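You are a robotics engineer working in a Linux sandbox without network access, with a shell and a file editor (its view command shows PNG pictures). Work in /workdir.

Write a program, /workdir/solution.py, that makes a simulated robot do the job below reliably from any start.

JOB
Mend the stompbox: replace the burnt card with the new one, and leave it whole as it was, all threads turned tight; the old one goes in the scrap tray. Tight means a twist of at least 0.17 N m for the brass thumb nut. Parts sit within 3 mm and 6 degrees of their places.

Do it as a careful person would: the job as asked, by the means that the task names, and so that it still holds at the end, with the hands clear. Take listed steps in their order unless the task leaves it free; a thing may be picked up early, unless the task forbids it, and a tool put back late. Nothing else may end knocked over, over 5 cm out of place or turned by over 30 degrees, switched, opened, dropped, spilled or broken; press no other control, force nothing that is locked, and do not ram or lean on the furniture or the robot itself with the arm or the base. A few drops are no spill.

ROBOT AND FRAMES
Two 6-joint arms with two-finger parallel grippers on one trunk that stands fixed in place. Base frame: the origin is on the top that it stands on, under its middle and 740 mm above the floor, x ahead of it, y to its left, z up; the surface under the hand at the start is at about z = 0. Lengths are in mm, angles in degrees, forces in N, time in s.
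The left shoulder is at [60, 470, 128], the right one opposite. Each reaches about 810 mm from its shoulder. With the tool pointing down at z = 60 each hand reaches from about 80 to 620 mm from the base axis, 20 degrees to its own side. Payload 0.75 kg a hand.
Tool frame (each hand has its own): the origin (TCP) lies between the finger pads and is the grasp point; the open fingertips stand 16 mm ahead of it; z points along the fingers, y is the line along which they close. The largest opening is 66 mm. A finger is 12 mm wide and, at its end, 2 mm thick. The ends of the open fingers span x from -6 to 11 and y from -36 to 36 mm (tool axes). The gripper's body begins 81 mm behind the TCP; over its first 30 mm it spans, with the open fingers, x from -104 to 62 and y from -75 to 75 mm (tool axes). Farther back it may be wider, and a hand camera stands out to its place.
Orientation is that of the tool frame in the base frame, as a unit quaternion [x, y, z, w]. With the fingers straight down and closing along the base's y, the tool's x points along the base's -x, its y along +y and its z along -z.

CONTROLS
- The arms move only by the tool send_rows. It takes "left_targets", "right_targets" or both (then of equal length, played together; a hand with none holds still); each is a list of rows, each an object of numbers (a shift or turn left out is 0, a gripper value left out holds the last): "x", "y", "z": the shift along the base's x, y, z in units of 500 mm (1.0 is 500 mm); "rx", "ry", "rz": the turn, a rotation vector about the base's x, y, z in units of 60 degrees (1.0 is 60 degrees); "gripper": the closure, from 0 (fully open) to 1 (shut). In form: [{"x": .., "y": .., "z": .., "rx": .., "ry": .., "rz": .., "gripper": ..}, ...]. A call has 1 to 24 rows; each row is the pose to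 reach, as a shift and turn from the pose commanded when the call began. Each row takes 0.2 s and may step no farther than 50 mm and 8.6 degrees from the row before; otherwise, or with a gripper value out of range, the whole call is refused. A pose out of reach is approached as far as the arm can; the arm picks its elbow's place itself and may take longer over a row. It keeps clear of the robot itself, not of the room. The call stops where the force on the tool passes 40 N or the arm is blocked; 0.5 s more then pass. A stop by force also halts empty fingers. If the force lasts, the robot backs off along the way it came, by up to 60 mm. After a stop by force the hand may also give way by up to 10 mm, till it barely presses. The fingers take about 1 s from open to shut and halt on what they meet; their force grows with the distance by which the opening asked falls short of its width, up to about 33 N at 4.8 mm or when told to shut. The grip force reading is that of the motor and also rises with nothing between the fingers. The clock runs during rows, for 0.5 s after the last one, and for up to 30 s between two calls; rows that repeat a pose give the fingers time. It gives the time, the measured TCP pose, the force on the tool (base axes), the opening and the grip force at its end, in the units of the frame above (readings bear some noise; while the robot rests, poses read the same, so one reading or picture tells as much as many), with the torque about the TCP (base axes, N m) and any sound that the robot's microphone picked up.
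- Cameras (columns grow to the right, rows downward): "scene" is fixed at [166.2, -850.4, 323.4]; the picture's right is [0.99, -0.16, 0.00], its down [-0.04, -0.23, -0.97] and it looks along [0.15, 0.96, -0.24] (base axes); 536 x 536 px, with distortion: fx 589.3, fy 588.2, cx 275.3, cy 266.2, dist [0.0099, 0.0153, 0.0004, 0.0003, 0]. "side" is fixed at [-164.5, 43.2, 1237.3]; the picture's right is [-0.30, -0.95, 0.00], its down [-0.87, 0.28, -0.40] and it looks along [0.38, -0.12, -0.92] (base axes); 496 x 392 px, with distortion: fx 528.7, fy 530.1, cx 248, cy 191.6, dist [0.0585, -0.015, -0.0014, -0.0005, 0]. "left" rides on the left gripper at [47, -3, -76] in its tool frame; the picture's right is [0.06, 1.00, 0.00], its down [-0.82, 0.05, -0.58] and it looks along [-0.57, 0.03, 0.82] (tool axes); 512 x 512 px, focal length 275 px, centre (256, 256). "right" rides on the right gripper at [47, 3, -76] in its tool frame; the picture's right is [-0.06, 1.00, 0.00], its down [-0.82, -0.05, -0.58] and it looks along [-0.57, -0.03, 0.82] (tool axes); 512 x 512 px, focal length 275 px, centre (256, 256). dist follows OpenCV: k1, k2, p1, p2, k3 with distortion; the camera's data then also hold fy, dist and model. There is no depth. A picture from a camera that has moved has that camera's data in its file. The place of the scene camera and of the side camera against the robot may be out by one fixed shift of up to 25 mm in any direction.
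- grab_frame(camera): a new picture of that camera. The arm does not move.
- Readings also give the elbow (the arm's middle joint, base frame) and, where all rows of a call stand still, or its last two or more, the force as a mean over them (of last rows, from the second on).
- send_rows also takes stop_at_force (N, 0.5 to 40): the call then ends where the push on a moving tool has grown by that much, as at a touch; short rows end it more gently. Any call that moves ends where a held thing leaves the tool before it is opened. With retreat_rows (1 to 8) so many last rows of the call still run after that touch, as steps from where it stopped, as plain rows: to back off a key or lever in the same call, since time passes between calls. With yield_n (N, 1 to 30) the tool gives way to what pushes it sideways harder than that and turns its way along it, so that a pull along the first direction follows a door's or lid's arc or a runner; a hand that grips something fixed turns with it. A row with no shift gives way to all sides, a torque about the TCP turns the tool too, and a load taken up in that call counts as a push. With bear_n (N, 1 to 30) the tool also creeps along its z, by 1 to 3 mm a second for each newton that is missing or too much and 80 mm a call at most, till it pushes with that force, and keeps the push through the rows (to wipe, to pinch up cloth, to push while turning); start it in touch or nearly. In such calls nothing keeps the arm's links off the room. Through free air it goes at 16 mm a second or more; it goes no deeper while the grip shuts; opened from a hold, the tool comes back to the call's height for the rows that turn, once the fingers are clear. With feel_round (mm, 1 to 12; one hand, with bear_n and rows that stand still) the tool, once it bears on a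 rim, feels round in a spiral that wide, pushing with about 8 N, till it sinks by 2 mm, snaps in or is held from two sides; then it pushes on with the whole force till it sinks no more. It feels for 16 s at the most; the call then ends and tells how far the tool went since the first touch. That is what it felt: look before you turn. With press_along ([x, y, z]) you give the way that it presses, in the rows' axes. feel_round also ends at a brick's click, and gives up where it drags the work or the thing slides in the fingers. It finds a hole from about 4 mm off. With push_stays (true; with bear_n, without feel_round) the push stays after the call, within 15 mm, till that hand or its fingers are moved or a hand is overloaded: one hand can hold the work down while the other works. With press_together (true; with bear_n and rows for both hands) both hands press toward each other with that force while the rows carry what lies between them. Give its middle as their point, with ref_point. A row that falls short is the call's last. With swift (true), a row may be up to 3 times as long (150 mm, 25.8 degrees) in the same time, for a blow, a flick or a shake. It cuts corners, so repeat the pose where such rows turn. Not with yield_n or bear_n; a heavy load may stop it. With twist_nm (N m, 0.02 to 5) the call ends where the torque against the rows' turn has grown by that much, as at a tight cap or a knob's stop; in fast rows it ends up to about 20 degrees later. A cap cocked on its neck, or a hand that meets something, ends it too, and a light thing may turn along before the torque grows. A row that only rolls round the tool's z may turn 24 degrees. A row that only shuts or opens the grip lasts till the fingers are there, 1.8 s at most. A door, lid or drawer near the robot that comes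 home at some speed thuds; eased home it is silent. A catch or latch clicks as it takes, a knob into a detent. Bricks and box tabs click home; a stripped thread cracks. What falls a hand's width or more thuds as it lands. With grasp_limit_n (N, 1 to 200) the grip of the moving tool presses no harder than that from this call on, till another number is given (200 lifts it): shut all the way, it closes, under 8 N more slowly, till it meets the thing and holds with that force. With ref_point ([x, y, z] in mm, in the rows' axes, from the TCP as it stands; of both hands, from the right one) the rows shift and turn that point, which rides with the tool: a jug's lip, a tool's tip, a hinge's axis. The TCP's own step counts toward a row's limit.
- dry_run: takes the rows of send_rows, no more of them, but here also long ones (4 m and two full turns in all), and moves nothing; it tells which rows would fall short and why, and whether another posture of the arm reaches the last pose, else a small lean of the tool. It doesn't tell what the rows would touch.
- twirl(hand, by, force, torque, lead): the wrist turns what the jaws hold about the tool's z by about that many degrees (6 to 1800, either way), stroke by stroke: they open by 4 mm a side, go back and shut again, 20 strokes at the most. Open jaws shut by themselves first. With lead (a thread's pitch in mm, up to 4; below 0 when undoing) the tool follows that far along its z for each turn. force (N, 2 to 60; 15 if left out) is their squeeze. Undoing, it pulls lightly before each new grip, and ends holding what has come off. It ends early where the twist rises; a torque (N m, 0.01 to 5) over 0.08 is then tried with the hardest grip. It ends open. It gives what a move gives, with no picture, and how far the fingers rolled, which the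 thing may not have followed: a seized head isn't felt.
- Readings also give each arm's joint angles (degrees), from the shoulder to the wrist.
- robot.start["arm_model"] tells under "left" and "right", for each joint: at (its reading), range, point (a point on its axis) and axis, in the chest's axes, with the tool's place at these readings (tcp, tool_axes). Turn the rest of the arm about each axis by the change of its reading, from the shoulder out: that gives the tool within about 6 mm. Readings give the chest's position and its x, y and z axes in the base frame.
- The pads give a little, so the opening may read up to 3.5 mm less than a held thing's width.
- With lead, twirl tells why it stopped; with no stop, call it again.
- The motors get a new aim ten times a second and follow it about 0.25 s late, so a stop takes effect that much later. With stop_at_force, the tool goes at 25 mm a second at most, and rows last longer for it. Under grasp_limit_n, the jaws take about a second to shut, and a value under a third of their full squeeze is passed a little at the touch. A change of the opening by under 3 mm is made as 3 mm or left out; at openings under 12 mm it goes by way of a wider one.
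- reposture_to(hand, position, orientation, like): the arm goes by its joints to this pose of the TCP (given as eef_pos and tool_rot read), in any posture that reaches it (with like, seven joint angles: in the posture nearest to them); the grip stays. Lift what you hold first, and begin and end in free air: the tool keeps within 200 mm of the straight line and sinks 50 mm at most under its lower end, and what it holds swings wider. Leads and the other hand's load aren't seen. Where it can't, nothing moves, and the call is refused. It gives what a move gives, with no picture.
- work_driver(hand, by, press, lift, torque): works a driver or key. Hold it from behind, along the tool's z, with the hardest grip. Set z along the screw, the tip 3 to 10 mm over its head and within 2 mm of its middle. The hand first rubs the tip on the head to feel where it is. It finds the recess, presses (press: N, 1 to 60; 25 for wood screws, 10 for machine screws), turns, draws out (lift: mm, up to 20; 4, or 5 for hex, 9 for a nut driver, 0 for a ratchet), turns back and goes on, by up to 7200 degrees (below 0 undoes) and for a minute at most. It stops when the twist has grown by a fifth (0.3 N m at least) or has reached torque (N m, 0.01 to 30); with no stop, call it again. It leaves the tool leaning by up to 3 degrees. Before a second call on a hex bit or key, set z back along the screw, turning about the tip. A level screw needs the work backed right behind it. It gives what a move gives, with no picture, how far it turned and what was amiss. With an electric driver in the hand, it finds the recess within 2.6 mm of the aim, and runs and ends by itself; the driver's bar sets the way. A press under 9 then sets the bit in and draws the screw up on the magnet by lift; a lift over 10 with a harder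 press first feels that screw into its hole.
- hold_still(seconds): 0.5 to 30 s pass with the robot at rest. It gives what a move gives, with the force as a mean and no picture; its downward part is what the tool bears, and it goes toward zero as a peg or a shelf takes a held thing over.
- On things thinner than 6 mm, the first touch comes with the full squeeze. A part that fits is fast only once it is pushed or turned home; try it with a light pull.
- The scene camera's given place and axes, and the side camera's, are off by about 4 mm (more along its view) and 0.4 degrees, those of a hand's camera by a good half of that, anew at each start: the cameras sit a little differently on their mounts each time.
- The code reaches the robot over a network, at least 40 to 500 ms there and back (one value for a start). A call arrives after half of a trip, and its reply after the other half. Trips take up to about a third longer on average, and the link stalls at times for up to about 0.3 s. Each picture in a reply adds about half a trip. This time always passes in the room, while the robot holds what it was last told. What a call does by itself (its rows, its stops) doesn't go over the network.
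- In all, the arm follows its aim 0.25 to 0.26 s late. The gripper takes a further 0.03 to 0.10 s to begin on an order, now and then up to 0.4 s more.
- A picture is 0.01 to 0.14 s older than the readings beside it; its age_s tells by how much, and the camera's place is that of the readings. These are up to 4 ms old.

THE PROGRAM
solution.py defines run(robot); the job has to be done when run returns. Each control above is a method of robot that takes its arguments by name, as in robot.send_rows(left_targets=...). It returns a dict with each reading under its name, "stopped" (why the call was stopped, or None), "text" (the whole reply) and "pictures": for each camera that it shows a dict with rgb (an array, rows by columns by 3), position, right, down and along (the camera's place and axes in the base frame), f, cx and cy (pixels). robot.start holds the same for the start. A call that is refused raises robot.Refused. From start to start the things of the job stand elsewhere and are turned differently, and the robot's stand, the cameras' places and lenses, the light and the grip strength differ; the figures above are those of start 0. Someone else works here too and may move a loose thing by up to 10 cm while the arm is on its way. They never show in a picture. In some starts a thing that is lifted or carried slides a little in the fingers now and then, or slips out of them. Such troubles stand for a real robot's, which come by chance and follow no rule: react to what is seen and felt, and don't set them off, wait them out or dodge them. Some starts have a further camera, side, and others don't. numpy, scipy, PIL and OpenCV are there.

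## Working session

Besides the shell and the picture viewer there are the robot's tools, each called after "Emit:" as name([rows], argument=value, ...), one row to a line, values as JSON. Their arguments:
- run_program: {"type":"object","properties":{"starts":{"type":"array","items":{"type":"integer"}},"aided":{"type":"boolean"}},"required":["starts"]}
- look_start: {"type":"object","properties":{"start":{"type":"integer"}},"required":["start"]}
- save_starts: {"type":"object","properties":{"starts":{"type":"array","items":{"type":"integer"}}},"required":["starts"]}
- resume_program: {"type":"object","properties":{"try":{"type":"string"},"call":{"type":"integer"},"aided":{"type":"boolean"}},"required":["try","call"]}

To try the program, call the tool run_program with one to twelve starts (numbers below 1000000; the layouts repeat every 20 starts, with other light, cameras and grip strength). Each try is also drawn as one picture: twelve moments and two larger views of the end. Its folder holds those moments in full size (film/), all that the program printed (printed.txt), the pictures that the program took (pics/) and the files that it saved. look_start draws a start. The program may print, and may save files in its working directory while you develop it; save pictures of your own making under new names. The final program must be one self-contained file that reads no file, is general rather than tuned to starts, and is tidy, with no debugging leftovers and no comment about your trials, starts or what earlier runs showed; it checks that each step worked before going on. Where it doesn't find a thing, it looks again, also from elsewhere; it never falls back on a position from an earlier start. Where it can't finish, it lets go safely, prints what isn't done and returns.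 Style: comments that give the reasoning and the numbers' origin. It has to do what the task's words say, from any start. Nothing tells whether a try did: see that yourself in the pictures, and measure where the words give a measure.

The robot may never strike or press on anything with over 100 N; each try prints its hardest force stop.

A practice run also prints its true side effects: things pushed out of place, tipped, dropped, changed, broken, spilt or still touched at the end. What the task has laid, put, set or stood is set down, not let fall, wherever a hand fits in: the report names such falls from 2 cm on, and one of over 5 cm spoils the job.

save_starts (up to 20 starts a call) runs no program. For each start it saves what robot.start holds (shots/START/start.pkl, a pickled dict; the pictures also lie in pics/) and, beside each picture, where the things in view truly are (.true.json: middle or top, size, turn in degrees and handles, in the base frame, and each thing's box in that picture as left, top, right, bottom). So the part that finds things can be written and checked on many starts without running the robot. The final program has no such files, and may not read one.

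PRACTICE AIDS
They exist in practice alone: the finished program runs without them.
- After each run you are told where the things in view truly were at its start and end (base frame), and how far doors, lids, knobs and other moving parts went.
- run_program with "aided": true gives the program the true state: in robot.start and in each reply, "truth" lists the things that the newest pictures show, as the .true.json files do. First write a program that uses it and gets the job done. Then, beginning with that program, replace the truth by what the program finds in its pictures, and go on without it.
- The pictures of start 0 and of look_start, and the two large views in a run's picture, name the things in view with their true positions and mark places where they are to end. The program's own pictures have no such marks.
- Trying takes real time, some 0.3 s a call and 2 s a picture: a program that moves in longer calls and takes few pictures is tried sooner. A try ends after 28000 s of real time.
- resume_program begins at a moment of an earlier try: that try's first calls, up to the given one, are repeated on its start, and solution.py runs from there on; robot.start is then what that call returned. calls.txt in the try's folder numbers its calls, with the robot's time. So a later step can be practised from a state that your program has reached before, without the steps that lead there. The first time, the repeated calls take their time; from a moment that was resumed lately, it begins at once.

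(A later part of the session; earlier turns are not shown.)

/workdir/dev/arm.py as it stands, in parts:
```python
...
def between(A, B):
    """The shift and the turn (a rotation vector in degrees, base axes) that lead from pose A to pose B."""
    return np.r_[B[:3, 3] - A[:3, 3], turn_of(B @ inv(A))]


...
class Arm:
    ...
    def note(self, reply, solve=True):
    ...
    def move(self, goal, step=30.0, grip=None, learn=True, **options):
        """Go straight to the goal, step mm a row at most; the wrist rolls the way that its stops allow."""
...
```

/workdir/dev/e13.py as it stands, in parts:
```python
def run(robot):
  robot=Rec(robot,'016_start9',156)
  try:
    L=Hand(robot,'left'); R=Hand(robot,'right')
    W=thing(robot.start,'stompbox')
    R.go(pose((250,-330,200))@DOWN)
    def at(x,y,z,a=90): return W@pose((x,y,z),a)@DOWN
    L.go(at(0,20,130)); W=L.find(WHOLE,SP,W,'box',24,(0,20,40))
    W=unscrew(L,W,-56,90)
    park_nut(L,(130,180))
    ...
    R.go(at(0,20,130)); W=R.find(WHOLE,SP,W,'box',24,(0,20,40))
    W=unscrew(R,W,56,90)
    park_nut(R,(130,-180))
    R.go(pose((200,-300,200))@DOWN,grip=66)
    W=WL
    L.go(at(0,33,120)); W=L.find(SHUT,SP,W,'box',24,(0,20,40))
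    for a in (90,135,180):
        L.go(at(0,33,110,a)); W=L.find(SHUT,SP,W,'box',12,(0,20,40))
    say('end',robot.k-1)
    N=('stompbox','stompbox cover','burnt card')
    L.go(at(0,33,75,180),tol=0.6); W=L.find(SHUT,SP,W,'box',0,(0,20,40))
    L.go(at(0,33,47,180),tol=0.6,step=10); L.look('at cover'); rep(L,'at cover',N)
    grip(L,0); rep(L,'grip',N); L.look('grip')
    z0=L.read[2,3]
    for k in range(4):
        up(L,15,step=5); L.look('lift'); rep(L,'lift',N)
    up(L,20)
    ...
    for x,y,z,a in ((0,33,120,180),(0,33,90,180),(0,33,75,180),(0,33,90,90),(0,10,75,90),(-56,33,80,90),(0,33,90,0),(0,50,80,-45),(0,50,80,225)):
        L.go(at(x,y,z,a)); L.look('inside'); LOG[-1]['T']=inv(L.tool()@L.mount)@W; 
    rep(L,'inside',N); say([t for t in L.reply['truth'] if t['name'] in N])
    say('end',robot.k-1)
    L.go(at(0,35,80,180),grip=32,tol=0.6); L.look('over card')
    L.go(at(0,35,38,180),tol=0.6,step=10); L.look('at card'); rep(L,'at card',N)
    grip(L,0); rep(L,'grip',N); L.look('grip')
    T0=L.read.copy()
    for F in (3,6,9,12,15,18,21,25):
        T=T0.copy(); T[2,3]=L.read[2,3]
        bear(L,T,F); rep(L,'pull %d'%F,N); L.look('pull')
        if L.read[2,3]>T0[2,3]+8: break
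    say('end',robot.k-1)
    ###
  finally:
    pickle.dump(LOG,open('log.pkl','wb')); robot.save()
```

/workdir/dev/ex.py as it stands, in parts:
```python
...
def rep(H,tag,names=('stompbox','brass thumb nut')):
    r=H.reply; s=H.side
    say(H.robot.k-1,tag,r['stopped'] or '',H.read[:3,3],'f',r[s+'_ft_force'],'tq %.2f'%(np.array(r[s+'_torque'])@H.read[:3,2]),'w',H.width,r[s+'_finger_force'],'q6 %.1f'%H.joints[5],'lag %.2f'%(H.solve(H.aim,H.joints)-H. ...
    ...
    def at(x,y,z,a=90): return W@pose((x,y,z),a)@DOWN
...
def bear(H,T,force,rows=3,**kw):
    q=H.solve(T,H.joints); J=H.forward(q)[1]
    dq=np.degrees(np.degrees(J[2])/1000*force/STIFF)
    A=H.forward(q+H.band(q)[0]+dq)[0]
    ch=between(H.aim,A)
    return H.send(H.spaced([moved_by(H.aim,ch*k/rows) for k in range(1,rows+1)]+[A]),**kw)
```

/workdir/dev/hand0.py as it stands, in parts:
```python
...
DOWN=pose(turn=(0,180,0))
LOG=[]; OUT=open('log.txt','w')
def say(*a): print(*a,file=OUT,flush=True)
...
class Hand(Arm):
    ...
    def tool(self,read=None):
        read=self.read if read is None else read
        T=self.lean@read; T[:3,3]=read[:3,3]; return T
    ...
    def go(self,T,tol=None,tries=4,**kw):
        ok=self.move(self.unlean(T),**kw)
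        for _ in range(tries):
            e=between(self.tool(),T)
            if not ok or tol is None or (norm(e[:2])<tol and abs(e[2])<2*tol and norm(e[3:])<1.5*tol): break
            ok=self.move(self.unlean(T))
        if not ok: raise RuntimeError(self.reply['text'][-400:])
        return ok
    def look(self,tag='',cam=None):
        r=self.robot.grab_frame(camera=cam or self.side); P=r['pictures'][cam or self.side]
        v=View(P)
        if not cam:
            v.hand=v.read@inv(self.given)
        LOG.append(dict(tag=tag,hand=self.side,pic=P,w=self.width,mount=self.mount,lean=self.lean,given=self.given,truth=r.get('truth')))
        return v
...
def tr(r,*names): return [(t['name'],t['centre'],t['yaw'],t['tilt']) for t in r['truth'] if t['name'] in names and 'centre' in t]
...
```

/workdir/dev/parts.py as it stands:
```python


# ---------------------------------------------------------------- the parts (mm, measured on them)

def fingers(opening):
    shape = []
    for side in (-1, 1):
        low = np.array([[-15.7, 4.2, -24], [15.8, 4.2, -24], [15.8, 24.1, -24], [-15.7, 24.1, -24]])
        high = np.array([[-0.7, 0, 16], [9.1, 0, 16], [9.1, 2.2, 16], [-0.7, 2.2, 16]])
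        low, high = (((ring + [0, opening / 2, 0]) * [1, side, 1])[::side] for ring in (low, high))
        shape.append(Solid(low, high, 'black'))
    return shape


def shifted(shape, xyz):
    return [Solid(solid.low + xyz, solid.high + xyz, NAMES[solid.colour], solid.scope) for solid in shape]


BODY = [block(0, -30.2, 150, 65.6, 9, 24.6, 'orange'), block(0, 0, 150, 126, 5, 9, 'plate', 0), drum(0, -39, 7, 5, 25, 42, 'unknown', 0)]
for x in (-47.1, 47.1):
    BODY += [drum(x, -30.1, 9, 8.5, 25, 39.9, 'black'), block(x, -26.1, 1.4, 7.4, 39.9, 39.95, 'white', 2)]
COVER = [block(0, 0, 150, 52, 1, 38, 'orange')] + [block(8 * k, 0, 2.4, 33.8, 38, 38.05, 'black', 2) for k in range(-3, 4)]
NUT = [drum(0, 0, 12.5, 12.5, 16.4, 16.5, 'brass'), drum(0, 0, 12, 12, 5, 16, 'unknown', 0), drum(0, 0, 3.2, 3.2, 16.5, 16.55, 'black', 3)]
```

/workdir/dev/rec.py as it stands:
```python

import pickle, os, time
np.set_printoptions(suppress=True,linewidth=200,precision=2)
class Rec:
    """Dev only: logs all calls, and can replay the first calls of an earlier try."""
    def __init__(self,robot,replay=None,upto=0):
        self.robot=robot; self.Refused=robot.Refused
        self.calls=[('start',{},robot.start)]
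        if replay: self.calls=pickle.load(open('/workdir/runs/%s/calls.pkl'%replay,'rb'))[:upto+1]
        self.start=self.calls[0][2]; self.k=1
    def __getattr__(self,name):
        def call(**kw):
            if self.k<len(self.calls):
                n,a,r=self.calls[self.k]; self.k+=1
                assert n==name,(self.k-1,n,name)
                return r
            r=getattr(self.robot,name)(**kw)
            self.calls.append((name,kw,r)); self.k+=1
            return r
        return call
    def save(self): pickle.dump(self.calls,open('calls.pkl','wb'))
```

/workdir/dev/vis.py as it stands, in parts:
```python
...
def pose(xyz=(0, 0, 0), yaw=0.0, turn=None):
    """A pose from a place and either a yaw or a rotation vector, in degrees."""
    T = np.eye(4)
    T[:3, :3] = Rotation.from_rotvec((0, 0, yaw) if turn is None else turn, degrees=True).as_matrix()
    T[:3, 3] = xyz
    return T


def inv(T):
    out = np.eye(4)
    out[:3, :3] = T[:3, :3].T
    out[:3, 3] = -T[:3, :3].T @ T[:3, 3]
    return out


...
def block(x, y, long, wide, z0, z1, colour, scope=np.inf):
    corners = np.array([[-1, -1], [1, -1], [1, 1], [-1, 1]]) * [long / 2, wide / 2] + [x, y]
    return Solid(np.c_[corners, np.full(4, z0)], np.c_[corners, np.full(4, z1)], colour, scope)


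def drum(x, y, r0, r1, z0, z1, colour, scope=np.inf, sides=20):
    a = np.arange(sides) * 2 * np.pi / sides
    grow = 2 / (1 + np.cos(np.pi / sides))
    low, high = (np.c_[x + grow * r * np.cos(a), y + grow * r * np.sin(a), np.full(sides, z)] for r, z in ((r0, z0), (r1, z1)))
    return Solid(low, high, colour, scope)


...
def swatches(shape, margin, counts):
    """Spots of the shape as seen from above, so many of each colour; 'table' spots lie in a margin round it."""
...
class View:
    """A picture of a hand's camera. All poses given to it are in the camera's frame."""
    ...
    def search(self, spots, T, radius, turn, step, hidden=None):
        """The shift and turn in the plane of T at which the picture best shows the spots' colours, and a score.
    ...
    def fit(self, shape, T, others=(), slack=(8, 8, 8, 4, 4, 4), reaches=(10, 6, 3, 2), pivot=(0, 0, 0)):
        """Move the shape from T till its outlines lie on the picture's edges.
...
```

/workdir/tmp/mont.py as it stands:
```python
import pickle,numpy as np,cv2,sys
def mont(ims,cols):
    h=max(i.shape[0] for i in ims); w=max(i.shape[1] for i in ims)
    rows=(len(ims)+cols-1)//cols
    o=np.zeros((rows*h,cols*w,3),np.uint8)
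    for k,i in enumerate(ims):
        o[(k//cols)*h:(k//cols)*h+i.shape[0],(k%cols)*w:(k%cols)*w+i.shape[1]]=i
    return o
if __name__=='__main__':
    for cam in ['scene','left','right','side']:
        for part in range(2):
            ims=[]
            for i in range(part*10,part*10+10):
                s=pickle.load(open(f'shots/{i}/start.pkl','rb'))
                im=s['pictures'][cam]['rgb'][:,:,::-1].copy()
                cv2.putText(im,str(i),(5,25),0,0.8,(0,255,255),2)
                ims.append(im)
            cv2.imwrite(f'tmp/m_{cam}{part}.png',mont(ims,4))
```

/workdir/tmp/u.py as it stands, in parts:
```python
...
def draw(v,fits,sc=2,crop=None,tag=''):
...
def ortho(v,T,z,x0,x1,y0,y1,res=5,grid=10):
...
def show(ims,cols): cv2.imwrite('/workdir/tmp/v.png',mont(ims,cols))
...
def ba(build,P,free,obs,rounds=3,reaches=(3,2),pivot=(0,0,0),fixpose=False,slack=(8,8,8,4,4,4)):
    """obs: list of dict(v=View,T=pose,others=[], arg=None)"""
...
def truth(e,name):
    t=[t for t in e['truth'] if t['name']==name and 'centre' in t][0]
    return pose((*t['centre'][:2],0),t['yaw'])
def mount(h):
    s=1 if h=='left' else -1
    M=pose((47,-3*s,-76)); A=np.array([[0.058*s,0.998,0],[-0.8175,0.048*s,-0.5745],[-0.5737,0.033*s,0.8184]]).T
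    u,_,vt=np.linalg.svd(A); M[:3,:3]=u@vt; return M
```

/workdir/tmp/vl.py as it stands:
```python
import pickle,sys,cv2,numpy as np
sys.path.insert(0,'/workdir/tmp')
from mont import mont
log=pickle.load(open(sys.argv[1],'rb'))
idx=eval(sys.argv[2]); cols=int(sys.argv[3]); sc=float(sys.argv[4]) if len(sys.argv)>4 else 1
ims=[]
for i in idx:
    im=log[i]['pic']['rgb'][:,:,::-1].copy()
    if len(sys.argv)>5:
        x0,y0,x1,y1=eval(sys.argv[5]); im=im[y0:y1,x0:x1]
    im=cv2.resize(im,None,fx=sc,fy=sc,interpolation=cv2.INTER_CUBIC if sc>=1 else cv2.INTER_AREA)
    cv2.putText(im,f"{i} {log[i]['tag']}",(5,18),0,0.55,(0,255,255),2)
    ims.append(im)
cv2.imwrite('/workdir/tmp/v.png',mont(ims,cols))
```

```bash
cd /workdir && python3 - <<'EOF'
s=open('dev/e13.py').read()
s=s.replace("robot=Rec(robot,'016_start9',156)","robot=Rec(robot,'017_start9',163)")
a=s.index("    for F in (3,6,9"); b=s.index("    say('end',robot.k-1)",a)
s=s[:a]+"""    P=W@pose((0,33,12))
    for ang in range(2,26,2):
        T=P@pose(turn=(-ang,0,0))@inv(P)@T0
        bear(L,T,5); rep(L,'tilt %d'%ang,('stompbox','burnt card')); say('      ',L.reply['left_torque'],between(T,L.read))
        if 'heard' in L.reply: break
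    L.look('tilted')
    L.move(pose((0,0,15))@T0,step=5); rep(L,'up',('stompbox','burnt card'))
    L.move(pose((0,0,70))@T0,step=10); rep(L,'up',('stompbox','burnt card')); L.look('lifted')
    L.go(pose((250,250,200))@DOWN)
    for x,y,z,a in ((0,33,120,180),(0,33,90,180),(0,33,60,180),(0,33,90,90),(0,33,70,90),(0,10,75,90),(-30,33,80,90),(0,33,90,0),(0,50,80,45),(0,50,80,135)):
        R.go(at(x,y,z,a)); R.look('inside'); LOG[-1]['T']=inv(R.tool()@R.mount)@W; 
"""+s[b:]
open('dev/e15.py','w').write(s)
EOF
cat dev/vis.py dev/arm.py dev/parts.py dev/hand0.py dev/rec.py dev/ex.py dev/e15.py > solution.py
```

```text
(no output)
```

Emit:
resume_program(try="017_start9", call=163, aided=true)

```text
start 9: the program ran to its end; ended at 373 s after 37 calls; force stops 0; side effects: pd burnt is still touched; picture: runs/019_start9/film.png
truly, at the start (base frame, mm): stompbox middle [239.0, 29.0, 29.0], turned -125.0 degrees; stompbox cover middle [266.0, 10.0, 28.0], turned -125.0 degrees; new card middle [360.0, 213.0, 22.0], turned -87.0 degrees; brass thumb nut middle [299.0, 55.0, 55.0], turned -125.0 degrees; brass thumb nut middle [234.0, -36.0, 55.0], turned -125.0 degrees; scrap tray top [360.0, -227.0, 4.0], turned -89.0 degrees; spares board middle [348.0, 212.0, 8.0], turned -87.0 degrees; scrap tray middle [360.0, -227.0, 13.0], turned -89.0 degrees; stompbox leaflet middle [649.0, -9.0, 133.0], turned -93.0 degrees; red synth plug middle [320.0, 455.0, 7.0], turned -90.0 degrees; blue synth plug middle [320.0, -456.0, 7.0], turned -90.0 degrees; red synth plug middle [320.0, 480.0, 7.0], turned -90.0 degrees; blue synth plug middle [320.0, -481.0, 7.0], turned -90.0 degrees; red synth lead middle [436.0, 468.0, 2.0]; blue synth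 lead middle [436.0, -468.0, 2.0]; yellow synth plug middle [320.0, 502.0, 7.0], turned -90.0 degrees
truly, at the end (base frame, mm): stompbox middle [238.0, 28.0, 29.0], turned -124.0 degrees; stompbox cover middle [206.0, 334.0, 19.0], turned 176.0 degrees; new card middle [360.0, 213.0, 22.0], turned -87.0 degrees; brass thumb nut middle [139.0, 181.0, 9.0], turned 10.0 degrees; brass thumb nut middle [126.0, -169.0, 9.0], turned -108.0 degrees; burnt card middle [257.0, 256.0, 184.0], turned 179.0 degrees; scrap tray top [360.0, -227.0, 4.0], turned -89.0 degrees; spares board middle [348.0, 212.0, 8.0], turned -87.0 degrees; scrap tray middle [360.0, -227.0, 13.0], turned -89.0 degrees; red synth plug middle [320.0, 455.0, 7.0], turned -90.0 degrees; red synth plug middle [320.0, 480.0, 7.0], turned -90.0 degrees; yellow synth plug middle [320.0, 502.0, 7.0], turned -90.0 degrees; yellow synth plug middle [320.0, 526.0, 7.0], turned -90.0 degrees; red synth lead middle [436.0, 468.0, 2.0]; purple synth plug middle [320.0, 548.0, 7.0], turned -90.0 degrees; stompbox leaflet middle [649.0, -9.0, 133.0], turned -93.0 degrees
```

```bash
cd /workdir && sed -n '/^end 156/,$p' runs/019_start9/log.txt | cut -c1-250; python3 tmp/vl.py runs/019_start9/log.pkl "[-12,-11,-9,-8,-6,-3]" 3 1.4 "(100,0,420,320)"
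```

```text
end 156
161 at card  [262.2   5.2  41.7] f [-0.8, 2.5, -0.2] tq 0.03 w 32.0 0.1 q6 120.3 lag -0.05  240,29,29/-125/0 206,334,19/176/0 267,10,22/-125/0
162 grip  [262.7   4.   41.9] f [3.2, -3.8, -0.5] tq 0.02 w 16.7 32.9 q6 120.3 lag -0.06  240,29,29/-125/0 206,334,19/176/0 267,10,22/-125/0
164 tilt 2  [262.8   4.6  46.7] f [-5.0, 12.9, -4.7] tq 0.07 w 16.7 33.1 q6 119.8 lag -0.03  239,30,31/-125/3 266,10,27/-125/1
       [-0.13, -0.21, -0.05] [-0.65  1.09  4.92 -0.53 -0.31  0.1 ]
165 tilt 4  [263.5   3.5  46.6] f [-5.5, 13.9, -4.1] tq 0.08 w 16.7 32.8 q6 119.3 lag 0.01  239,30,31/-125/2 267,10,27/-125/4
       [-0.05, -0.17, -0.07] [-0.7   0.49  4.96 -0.4  -0.15  0.08]
166 tilt 6  [264.2   3.   46.9] f [-5.7, 13.9, -4.5] tq 0.05 w 16.7 33.1 q6 118.9 lag -0.06  239,30,31/-125/2 267,10,27/-125/5
       [-0.11, -0.2, -0.03] [-0.74  0.47  5.44 -0.62 -0.3   0.18]
167 tilt 8  [265.1   2.3  46.2] f [-5.5, 13.8, -5.3] tq 0.10 w 16.7 33.1 q6 118.4 lag 0.12  239,30,30/-125/2 268,9,26/-125/8
       [-0.15, -0.28, -0.08] [-0.57  0.26  4.95 -0.61 -0.18  0.06]
168 tilt 10  [265.8   1.9  46.2] f [-6.5, 14.7, -6.3] tq 0.21 w 16.7 32.9 q6 118.1 lag 0.24  239,29,30/-125/2 268,9,26/-124/9
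       [-0.16, -0.31, -0.19] [-0.6   0.34  5.19 -0.89 -0.23  0.07]
169 tilt 12  [266.3   1.1  45.9] f [-6.9, 15.3, -5.5] tq 0.10 w 16.7 33.0 q6 117.9 lag 0.31  239,29,30/-125/2 268,9,26/-124/11
       [-0.21, -0.33, -0.07] [-0.83  0.01  5.16 -0.88 -0.1   0.01]
170 tilt 14  [267.1   0.3  45.4] f [-7.5, 15.9, -5.3] tq 0.13 w 16.7 32.5 q6 117.8 lag 0.33  238,29,29/-124/1 268,9,26/-124/13
       [-0.21, -0.27, -0.1] [-0.74 -0.32  4.96 -0.77 -0.18 -0.12]
171 tilt 16  [267.5  -0.8  44.6] f [-7.9, 16.5, -5.3] tq 0.13 w 16.7 33.0 q6 117.8 lag 0.33  238,28,29/-124/0 268,8,25/-124/16
       [-0.23, -0.34, -0.1] [-1.04 -0.95  4.49 -0.7   0.12 -0.12]
172 tilt 18  [268.3  -1.   46.3] f [-7.1, 15.6, -4.0] tq 0.14 w 16.7 32.6 q6 117.8 lag 0.51  238,28,30/-124/1 268,8,27/-124/17
       [-0.17, -0.26, -0.12] [-0.94 -0.69  6.55 -1.23 -0.18 -0.11]
173 tilt 20  [269.8  -1.7  47.3] f [-7.2, 14.9, -2.0] tq 0.05 w 16.7 32.9 q6 118.2 lag 0.30 {'heard': 'pop'} 238,28,29/-124/0 269,7,28/-123/20
       [0.01, -0.15, -0.07] [-0.12 -0.94  7.94 -0.89  0.38  0.03]
175 up  [262.5   4.7  57.1] f [-2.3, 5.4, -1.6] tq 0.03 w 16.7 32.6 q6 120.8 lag -0.28  238,28,29/-124/0 267,10,37/-125/0
176 up  [262.3   3.9 110.8] f [0.4, -2.5, -0.5] tq 0.01 w 16.7 33.1 q6 121.1 lag -0.00  238,28,29/-124/0 267,9,91/-125/0
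end 200
```

View /workdir/tmp/v.png

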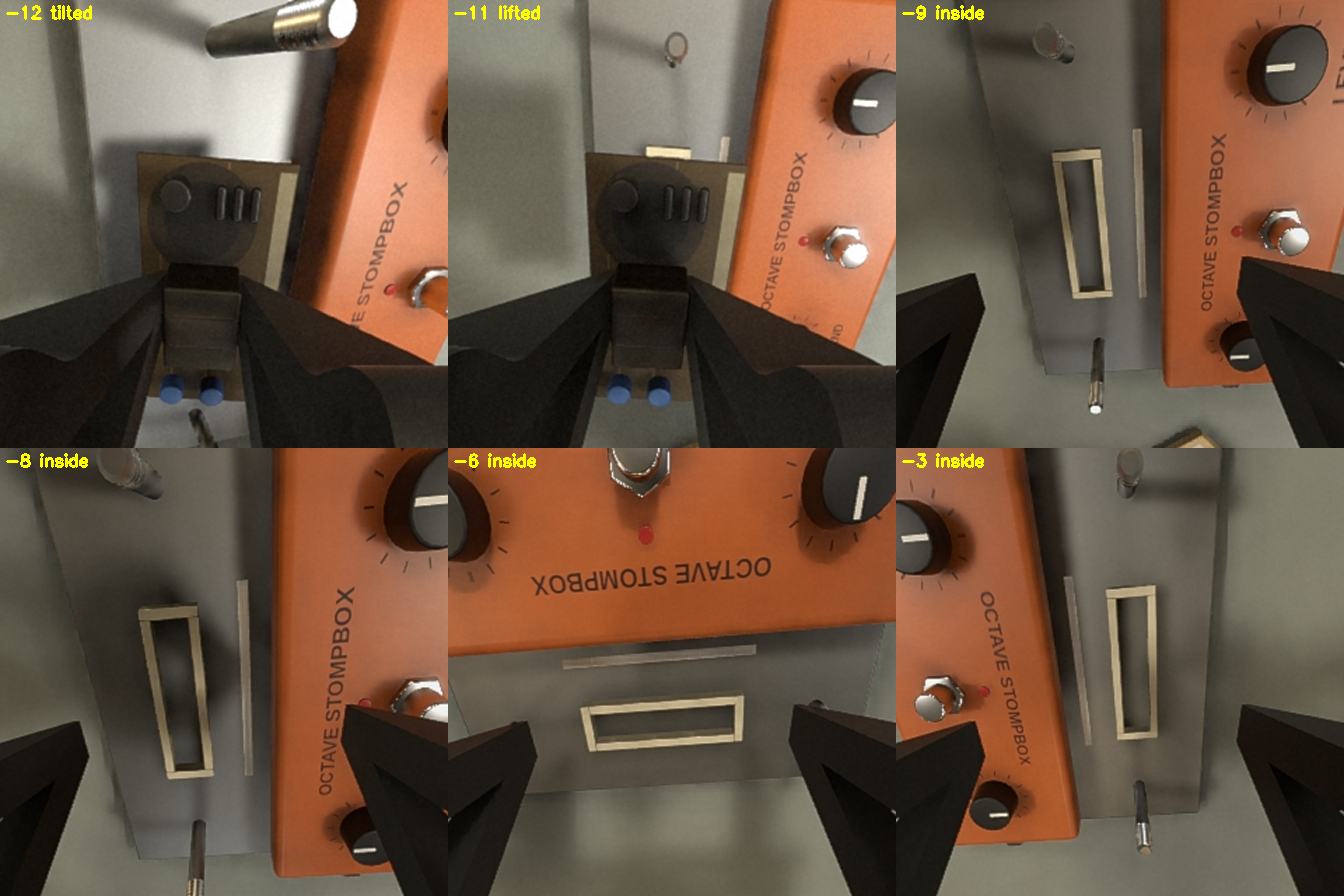

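```bash
cd /workdir && python3 - <<'EOF'
s=open('dev/e15.py').read()
s=s.replace("robot=Rec(robot,'017_start9',163)","robot=Rec(robot,'019_start9',200)").replace("    ###\n","""    R.go(pose((300,-200,220))@DOWN)
    def rp(H,T):
        r=robot.reposture_to(hand=H.side,position=T[:3,3].tolist(),orientation=Rotation.from_matrix(T[:3,:3]).as_quat().tolist(),like=H.reply[H.side+'_joint angles']); H.note(r); H.aim=T
    TL=pose((300,60,230),turn=(-80,0,0))@DOWN
    rp(L,TL); 
    for d,dx,dz,a in ((110,0,0,0),(75,0,0,0),(60,0,0,0),(70,30,0,0),(70,-40,0,0),(70,0,-40,90),(70,0,30,90)):
        T=pose((300+dx,60-d,220+dz),turn=(80,0,0))@DOWN@pose(yaw=a)
        if d==110: rp(R,T)
        else: say(R.move(T))
        R.look('under'); LOG[-1]['other']=L.read.copy(); say(tr(LOG[-1],'burnt card'))
""")
open('dev/e16.py','w').write(s)
EOF
cat dev/vis.py dev/arm.py dev/parts.py dev/hand0.py dev/rec.py dev/ex.py dev/e16.py > solution.py
```

```text
(no output)
```

Emit:
resume_program(try="019_start9", call=200, aided=true)

```text
start 9: the program ran to its end; ended at 397 s after 16 calls; force stops 0; side effects: pd burnt is still touched; picture: runs/020_start9/film.png
truly, at the start (base frame, mm): stompbox middle [239.0, 29.0, 29.0], turned -125.0 degrees; stompbox cover middle [266.0, 10.0, 28.0], turned -125.0 degrees; new card middle [360.0, 213.0, 22.0], turned -87.0 degrees; brass thumb nut middle [299.0, 55.0, 55.0], turned -125.0 degrees; brass thumb nut middle [234.0, -36.0, 55.0], turned -125.0 degrees; scrap tray top [360.0, -227.0, 4.0], turned -89.0 degrees; spares board middle [348.0, 212.0, 8.0], turned -87.0 degrees; scrap tray middle [360.0, -227.0, 13.0], turned -89.0 degrees; stompbox leaflet middle [649.0, -9.0, 133.0], turned -93.0 degrees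; red synth plug middle [320.0, 455.0, 7.0], turned -90.0 degrees; blue synth plug middle [320.0, -456.0, 7.0], turned -90.0 degrees; red synth plug middle [320.0, 480.0, 7.0], turned -90.0 degrees; blue synth plug middle [320.0, -481.0, 7.0], turned -90.0 degrees; red synth lead middle [436.0, 468.0, 2.0]; blue synth lead middle [436.0, -468.0, 2.0]; yellow synth plug middle [320.0, 502.0, 7.0], turned -90.0 degrees
truly, at the end (base frame, mm): stompbox middle [238.0, 28.0, 29.0], turned -124.0 degrees; stompbox cover middle [206.0, 334.0, 19.0], turned 176.0 degrees; new card middle [360.0, 213.0, 22.0], turned -87.0 degrees; brass thumb nut middle [139.0, 181.0, 9.0], turned 10.0 degrees; brass thumb nut middle [126.0, -169.0, 9.0], turned -108.0 degrees; burnt card middle [285.0, 38.0, 208.0], turned 175.0 degrees; scrap tray top [360.0, -227.0, 4.0], turned -89.0 degrees; spares board middle [348.0, 212.0, 8.0], turned -87.0 degrees; scrap tray middle [360.0, -227.0, 13.0], turned -89.0 degrees; stompbox leaflet middle [649.0, -9.0, 133.0], turned -93.0 degrees
```

```bash
cd /workdir && sed -n '/^end 200/,$p' runs/020_start9/log.txt | cut -c1-250; python3 tmp/vl.py runs/020_start9/log.pkl "[-6,-5,-4,-3,-2,-1]" 3 1.7 "(130,30,390,290)"
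```

```text
end 200
[('burnt card', [284.0, 37.0, 210.0], 175.0, 77)]
True
[('burnt card', [284.0, 38.0, 210.0], 175.0, 77)]
True
[('burnt card', [284.0, 38.0, 210.0], 175.0, 77)]
True
[('burnt card', [284.0, 38.0, 209.0], 175.0, 77)]
True
[('burnt card', [284.0, 38.0, 209.0], 175.0, 77)]
True
[('burnt card', [285.0, 38.0, 208.0], 175.0, 77)]
True
[('burnt card', [285.0, 38.0, 208.0], 175.0, 77)]
```

View /workdir/tmp/v.png

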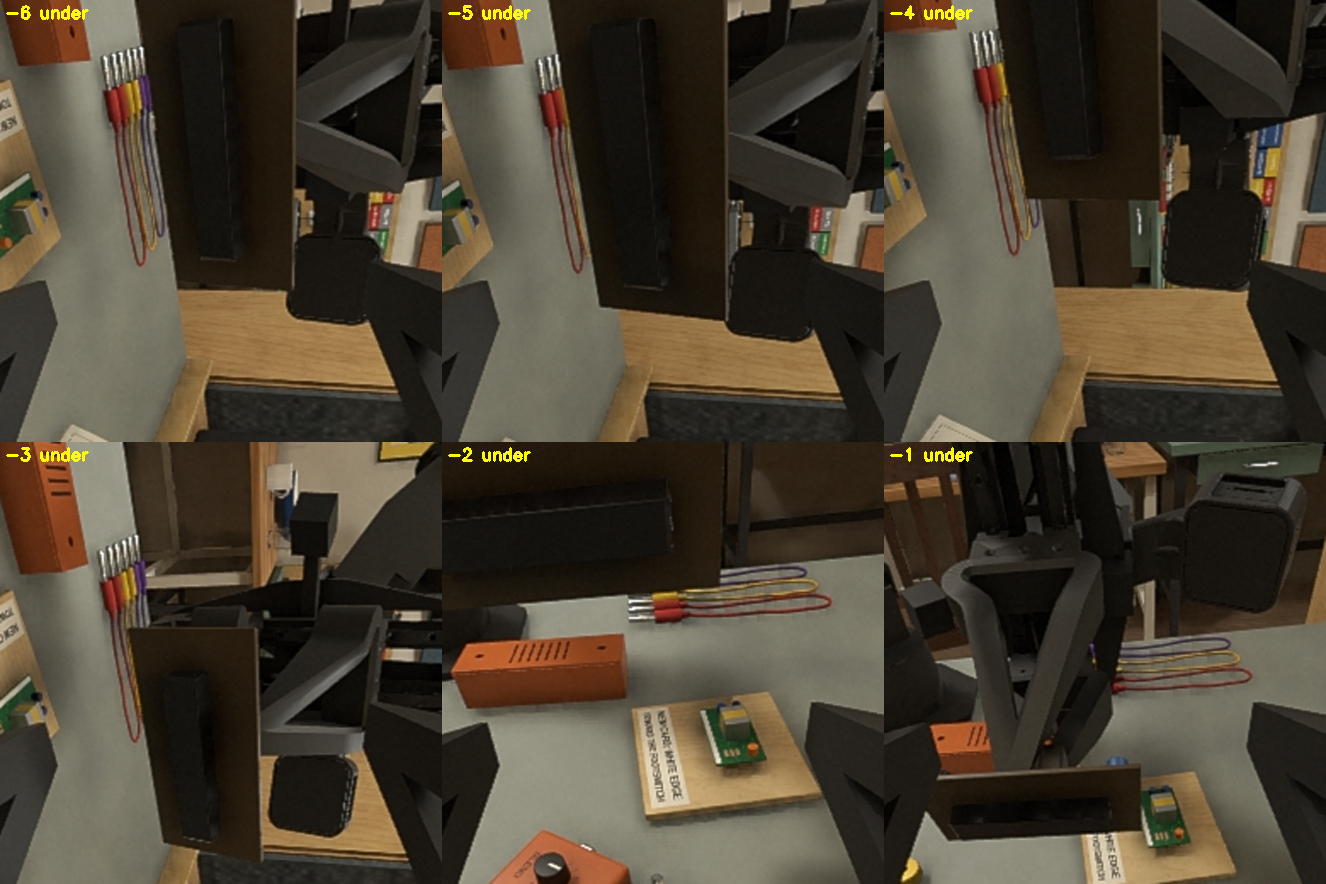

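```bash
cd /workdir/tmp && cat > t15.py <<'EOF'
from u import *
import vis
exec(open('/workdir/dev/parts.py').read())
log=pickle.load(open('/workdir/runs/020_start9/log.pkl','rb'))
ins=[e for e in log if e['tag']=='inside']
def body(P): 
    s=[block(0,(P['y0']+P['y1'])/2,P['L'],P['y1']-P['y0'],9,P['top'],'orange'), block(0,0,150,126,5,9,'plate',0), drum(0,-39,7,5,25,42,'unknown',0)]
    for x in (-P['kx'],P['kx']): s+=[drum(x,P['ky'],9,8.5,25,39.9,'black'),block(x,P['ky']+4,1.4,7.4,39.9,39.95,'white',2)]
    return s
def build(P):
    s=body(P); y=P['sy']; x=P['sx']; h=P['sh']
    for sg in (-1,1):
        s+=[block(x,y+sg*(P['iw']+P['w'])/2,P['il']+2*P['w'],P['w'],9,h,'cream',2),block(x+sg*(P['il']+P['w'])/2,y,P['w'],P['iw'],9,h,'cream',2)]
        s+=[drum(sg*56,33,3,3,9,57,'unknown',0)]
    s+=[block(0,P['wy'],P['wl'],P['ww'],9,9.05,'steel',2)]
    return s
P=dict(y0=-63,y1=2.6,L=150,top=24.6,kx=47.1,ky=-30.1,sx=0,sy=33,sh=14,il=50,iw=10.5,w=2.4,wy=11,wl=66,ww=2.5)
obs=[]
for e in ins[9:]:
    v=View(e['pic']); oth=[(fingers(e['w']),inv(e['mount']))]
    T,sc=v.search(swatches(BODY,10,dict(orange=120,black=50,table=100)),e['T'],24,8,3)
    F=v.fit(BODY,T,oth,reaches=(14,10,6,3,2),pivot=(0,0,25))
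    F2=v.fit(build(P),F.T,oth,reaches=(4,3,2),pivot=(0,0,25))
    print('%.2f %.2f'%(F.share,F2.share),F2.count,F2.spread); obs.append(dict(v=v,T=F2.T,others=oth))
P=ba(build,P,['sx','sy','sh','il','iw','w','wy','wl','ww'],obs,4)
P=ba(build,P,['sx','sy','sh','il','iw','w','wy','wl','ww','y1','top','ky'],obs,4)
pickle.dump([o['T'] for o in obs],open('sockT.pkl','wb'))
show([draw(o['v'],[o['F']],2,(100,0,420,300)) for o in [obs[k] for k in (1,3,4,7)]],2)
EOF
python3 t15.py
```

```text
0.87 0.67 291 [0.15 0.17 0.41 0.47 0.34 0.18]
0.86 0.69 349 [0.11 0.12 0.3  0.38 0.23 0.13]
0.82 0.61 336 [0.1  0.11 0.26 0.33 0.17 0.12]
0.79 0.64 316 [0.16 0.07 0.18 0.24 0.29 0.09]
0.76 0.62 341 [0.15 0.06 0.14 0.21 0.23 0.08]
0.84 0.71 373 [0.17 0.05 0.13 0.17 0.24 0.07]
0.81 0.65 319 [0.11 0.07 0.25 0.26 0.24 0.08]
0.68 0.64 320 [0.12 0.15 0.42 0.48 0.25 0.17]
0.83 0.67 299 [0.34 0.14 0.37 0.36 0.4  0.17]
0.77 0.62 231 [0.34 0.13 0.41 0.34 0.44 0.17]
rms 0.343 share 0.83 sx=-0.17(0.05) sy=33.48(0.05) sh=15.19(0.15) il=51.73(0.11) iw=11.75(0.07) w=2.50(0.05) wy=11.12(0.03) wl=66.53(0.17) ww=3.19(0.04)
rms 0.344 share 0.84 sx=-0.16(0.05) sy=33.44(0.08) sh=15.16(0.16) il=51.98(0.11) iw=11.80(0.07) w=2.52(0.05) wy=11.07(0.06) wl=66.56(0.18) ww=3.20(0.04) y1=2.52(0.06) top=24.67(0.08) ky=-30.19(0.06)
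```

View /workdir/tmp/v.png

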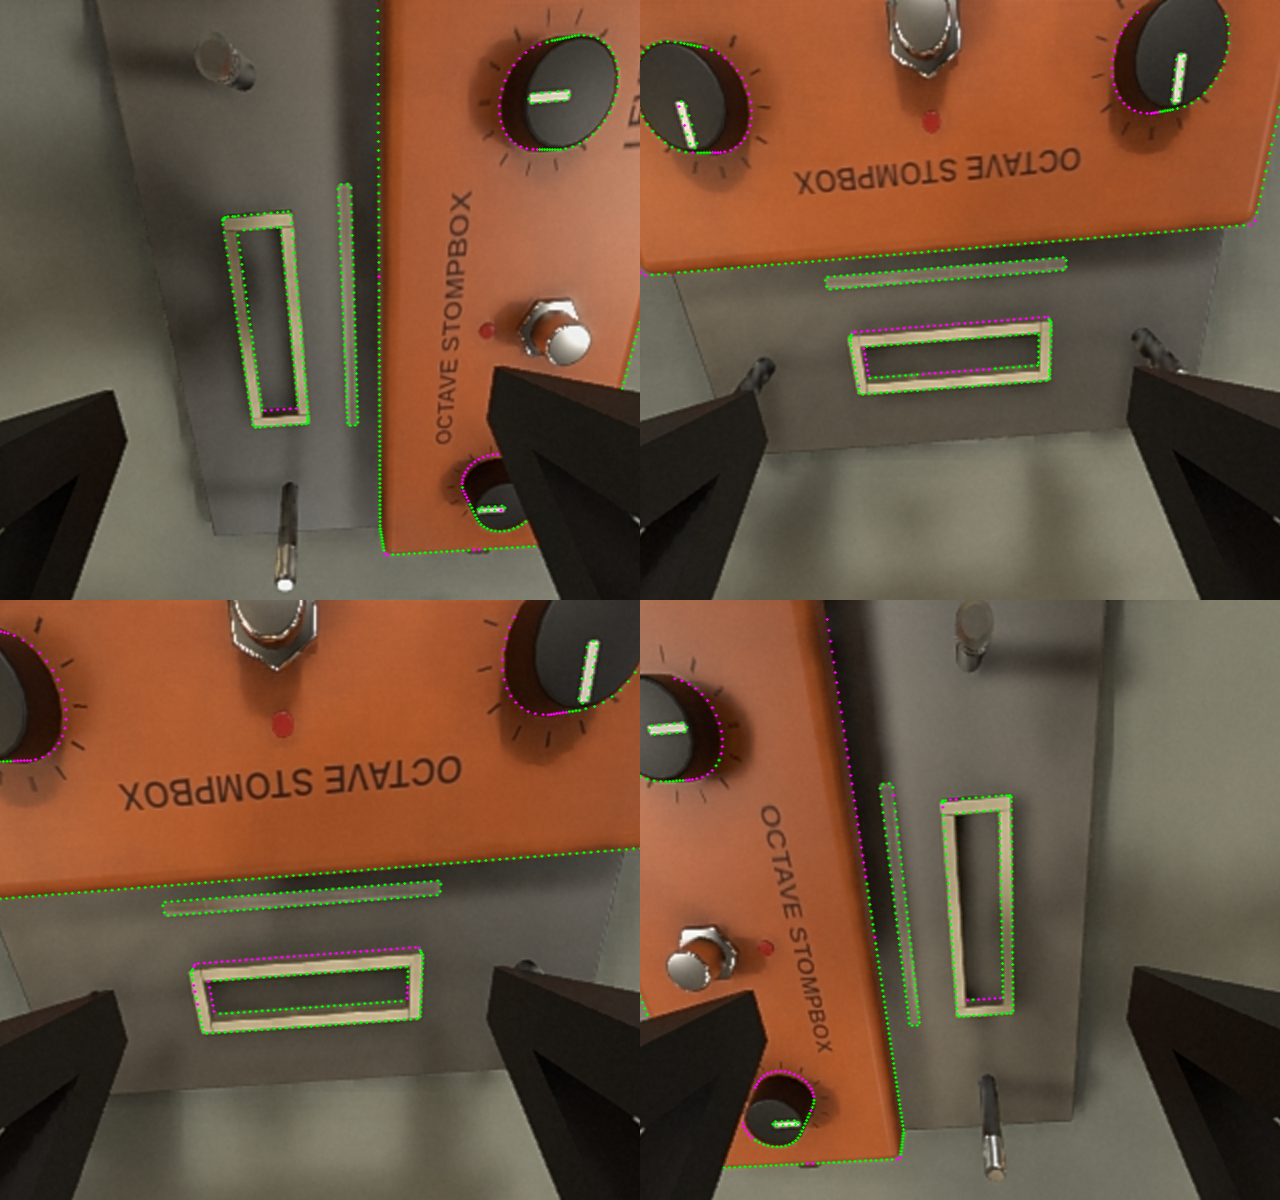

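```bash
cd /workdir/tmp && cat > t16.py <<'EOF'
exec(open('t15.py').read().split("P=ba(")[0].replace("print('%.2f","#").replace("""s+=[block(x,y+sg*(P['iw']+P['w'])/2,P['il']+2*P['w'],P['w'],9,h,'cream',2),block(x+sg*(P['il']+P['w'])/2,y,P['w'],P['iw'],9,h,'cream',2)]""",
"""s+=[block(x,y+sg*(P['iw']+P['w'])/2,P['il']+2*P['w'],P['w'],h-1.2,h,'cream',2),block(x+sg*(P['il']+P['w'])/2,y,P['w'],P['iw'],h-1.2,h,'cream',2)]""").replace("# %.2f'%(F.share,F2.share),F2.count,F2.spread); ",""))
P.update(il=52,iw=11.8,sh=15,wy=11,ww=3.1)
P=ba(build,P,['sx','sy','sh','il','iw','w','wy','wl','ww'],obs,5)
o=obs[2]; 
ims=[ortho(o['v'],o['T'],P['sh'],-35,35,18,48,9,0) for o in (obs[2],obs[4],obs[6],obs[8])]
ims=[(255*(i/255.)**0.8).astype(np.uint8) for i in ims]
show(ims,2)
EOF
python3 t16.py; python3 -c "
import pickle
l=pickle.load(open('/workdir/runs/003_start3/log.pkl','rb')); print([(i,e.get('tag'),e.get('hand')) for i,e in enumerate(l)]); print(l[0].keys())"
```

```text
rms 0.280 share 0.89 sx=0.01(0.04) sy=33.33(0.05) sh=15.41(0.13) il=51.74(0.08) iw=11.51(0.05) w=2.79(0.03) wy=11.14(0.04) wl=66.56(0.17) ww=3.20(0.04)
[(0, '(0, 50, 200, 0)', 'left'), (1, '(0, 33, 150, 0)', 'left'), (2, '(0, 33, 110, 0)', 'left'), (3, '(-56, 33, 110, 0)', 'left'), (4, '(-56, 33, 90, 0)', 'left'), (5, '(56, 33, 90, 0)', 'left'), (6, '(56, 33, 110, 0)', 'left'), (7, '(56, 33, 110, 30)', 'left'), (8, '(56, 33, 110, -30)', 'left'), (9, '(56, 33, 110, -60)', 'left'), (10, '(0, 33, 110, -90)', 'left'), (11, '(0, 33, 110, 60)', 'left'), (12, '(0, 33, 110, 90)', 'left'), (13, '(0, -20, 110, 0)', 'left'), (14, '(0, 33, 200, 0)', 'left'), (15, 'card(200, 0)', 'left'), (16, 'card(110, 0)', 'left'), (17, 'card(70, 0)', 'left'), (18, 'card(70, 90)', 'left'), (19, 'card(70, -90)', 'left'), (20, 'card(200, 0)',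 'left'), (21, '(0, 50, 200, 0)', 'right'), (22, '(0, 33, 150, 0)', 'right'), (23, '(0, 33, 110, 0)', 'right'), (24, '(-56, 33, 110, 0)', 'right'), (25, '(-56, 33, 90, 0)', 'right'), (26, '(56, 33, 90, 0)', 'right'), (27, '(56, 33, 110, 0)', 'right'), (28, '(56, 33, 110, 30)', 'right'), (29, '(56, 33, 110, -30)', 'right'), (30, '(56, 33, 110, -60)', 'right'), (31, '(0, 33, 110, -90)', 'right'), (32, '(0, 33, 110, 60)', 'right'), (33, '(0, 33, 110, 90)', 'right'), (34, '(0, -20, 110, 0)', 'right'), (35, '(0, 33, 200, 0)', 'right')]
dict_keys(['tag', 'hand', 'cam', 'pic', 'p', 'R', 'cp', 'cR', 'q', 'w', 'f', 'truth'])
```

View /workdir/tmp/v.png

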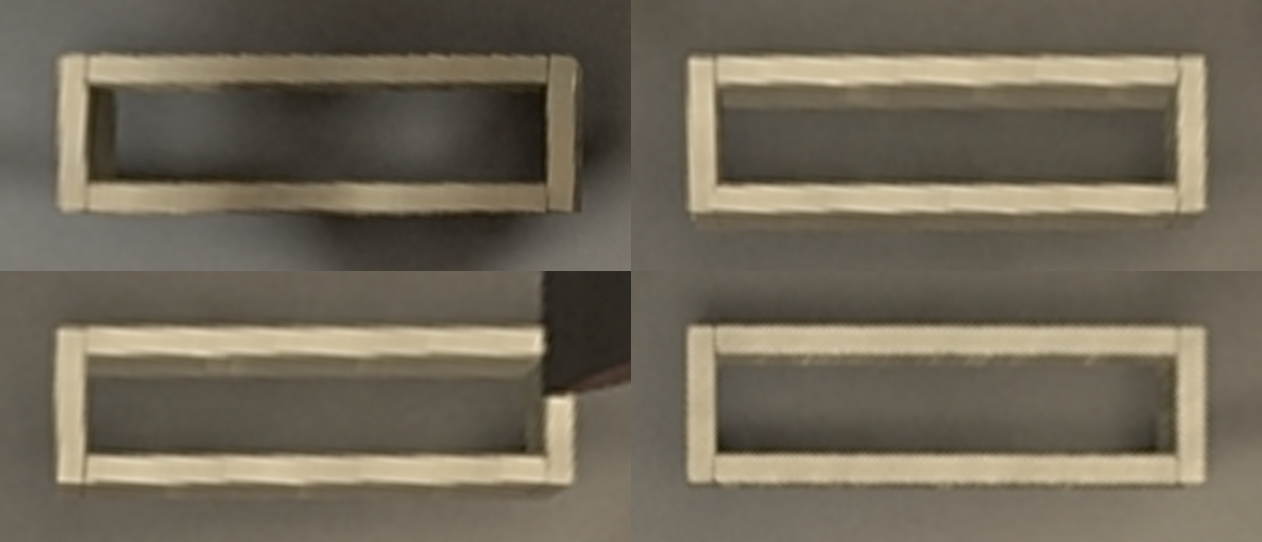

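```bash
cd /workdir/tmp && cat > t17.py <<'EOF'
from u import *
exec(open('/workdir/dev/parts.py').read())
log=pickle.load(open('/workdir/runs/003_start3/log.pkl','rb'))
def card(P,burnt=False):
    z=P['z']
    s=[block(0,0,P['L'],P['W'],z-1.6,z,'burnt' if burnt else 'green'),block(0,P['wy'],P['wl'],P['ww'],z,z+.05,'white',2),
       block(0,P['ty'],P['tl'],P['tw'],z,P['th'],'unknown' if burnt else 'steel',4)]
    if not burnt: s+=[block(0,P['ty'],P['yl'],P['tw']+.4,z+1,P['th']+.2,'yellow',3),drum(P['ox'],P['oy'],P['or'],P['or'],z,P['oh'],'orange',3)]
    s+=[drum(P['bx'],y,P['br'],P['br'],z,P['bh'],'blue',3) for y in (P['by0'],P['by1'])]
    return s
def board(P): return [block(P['px'],P['py'],P['pl'],P['pw'],0,P['ph'],'wood')]
P=dict(z=18.6,L=70,W=36,wy=-15.5,wl=66,ww=3.6,ty=2,tl=22,tw=18,th=35,yl=9,ox=28,oy=9,oh=25,bx=-28,by0=-2,by1=10,br=3.5,bh=27,px=0,py=-12,pl=130,pw=120,ph=9); P['or']=3.5
build=lambda P: card(P)+board(P)
obs=[]
for e in log[16:20]:
    v=View(e['pic']); oth=[(fingers(e['w']),inv(mount('left')))]
    W=truth(e,'new card'); print([ (t['name'],t['centre'],t['size']) for t in e['truth'] if t['name'] in('new card','spares board')][:2])
    T,sc=v.search(swatches(card(P),6,dict(green=120,white=30,yellow=30,table=100)),inv(v.read)@W,24,8,2)
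    F=v.fit(card(P),T,oth+[(board(P),T)],reaches=(10,6,3,2),pivot=(0,0,20))
    F2=v.fit(build(P),F.T,oth,reaches=(10,6,4,3,2),pivot=(0,0,20))
    print('%.2f %.2f'%(F.share,F2.share),F2.count,F2.spread); obs.append(dict(v=v,T=F2.T,others=oth))
P=ba(build,P,['px','py','pl','pw'],obs,3,reaches=(8,5,3))
P=ba(build,P,[k for k in P if k not in('L','W','th','ph')],obs,5)
pickle.dump(P,open('cardP.pkl','wb'))
show([draw(o['v'],[o['F']],2,(100,0,420,300)) for o in obs],2)
EOF
python3 t17.py
```

```text
[('new card', [246.0, 276.0, 22.0], [70.0, 36.0, 26.0]), ('spares board', [235.0, 273.0, 8.0], [130.0, 120.0, 15.0])]
0.41 0.85 450 [0.09 0.11 0.2  0.26 0.19 0.1 ]
[('new card', [246.0, 276.0, 22.0], [70.0, 36.0, 26.0]), ('spares board', [235.0, 273.0, 8.0], [130.0, 120.0, 15.0])]
0.63 0.75 468 [0.07 0.09 0.14 0.17 0.15 0.11]
[('new card', [246.0, 276.0, 22.0], [70.0, 36.0, 26.0]), ('spares board', [235.0, 273.0, 8.0], [130.0, 120.0, 15.0])]
0.63 0.79 433 [0.1  0.08 0.17 0.17 0.15 0.13]
[('new card', [246.0, 276.0, 22.0], [70.0, 36.0, 26.0]), ('spares board', [235.0, 273.0, 8.0], [130.0, 120.0, 15.0])]
0.74 0.84 510 [0.07 0.08 0.13 0.15 0.14 0.09]
rms 0.306 share 0.80 px=-0.29(0.07) py=-12.02(0.07) pl=129.23(0.14) pw=119.40(0.11)
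rms 0.208 share 0.85 z=19.43(0.18) wy=-15.66(0.64) wl=66.41(0.23) ww=3.52(1.27) ty=2.18(0.09) tl=21.64(0.12) tw=17.68(0.13) yl=9.11(0.13) ox=28.09(0.09) oy=9.21(0.10) oh=25.83(0.41) bx=-28.08(0.08) by0=-1.86(0.10) by1=10.22(0.10) br=3.36(0.05) bh=26.20(0.30) px=-0.15(0.08) py=-12.04(0.08) pl=129.79(0.20) pw=119.80(0.17) or=3.49(0.06)
```

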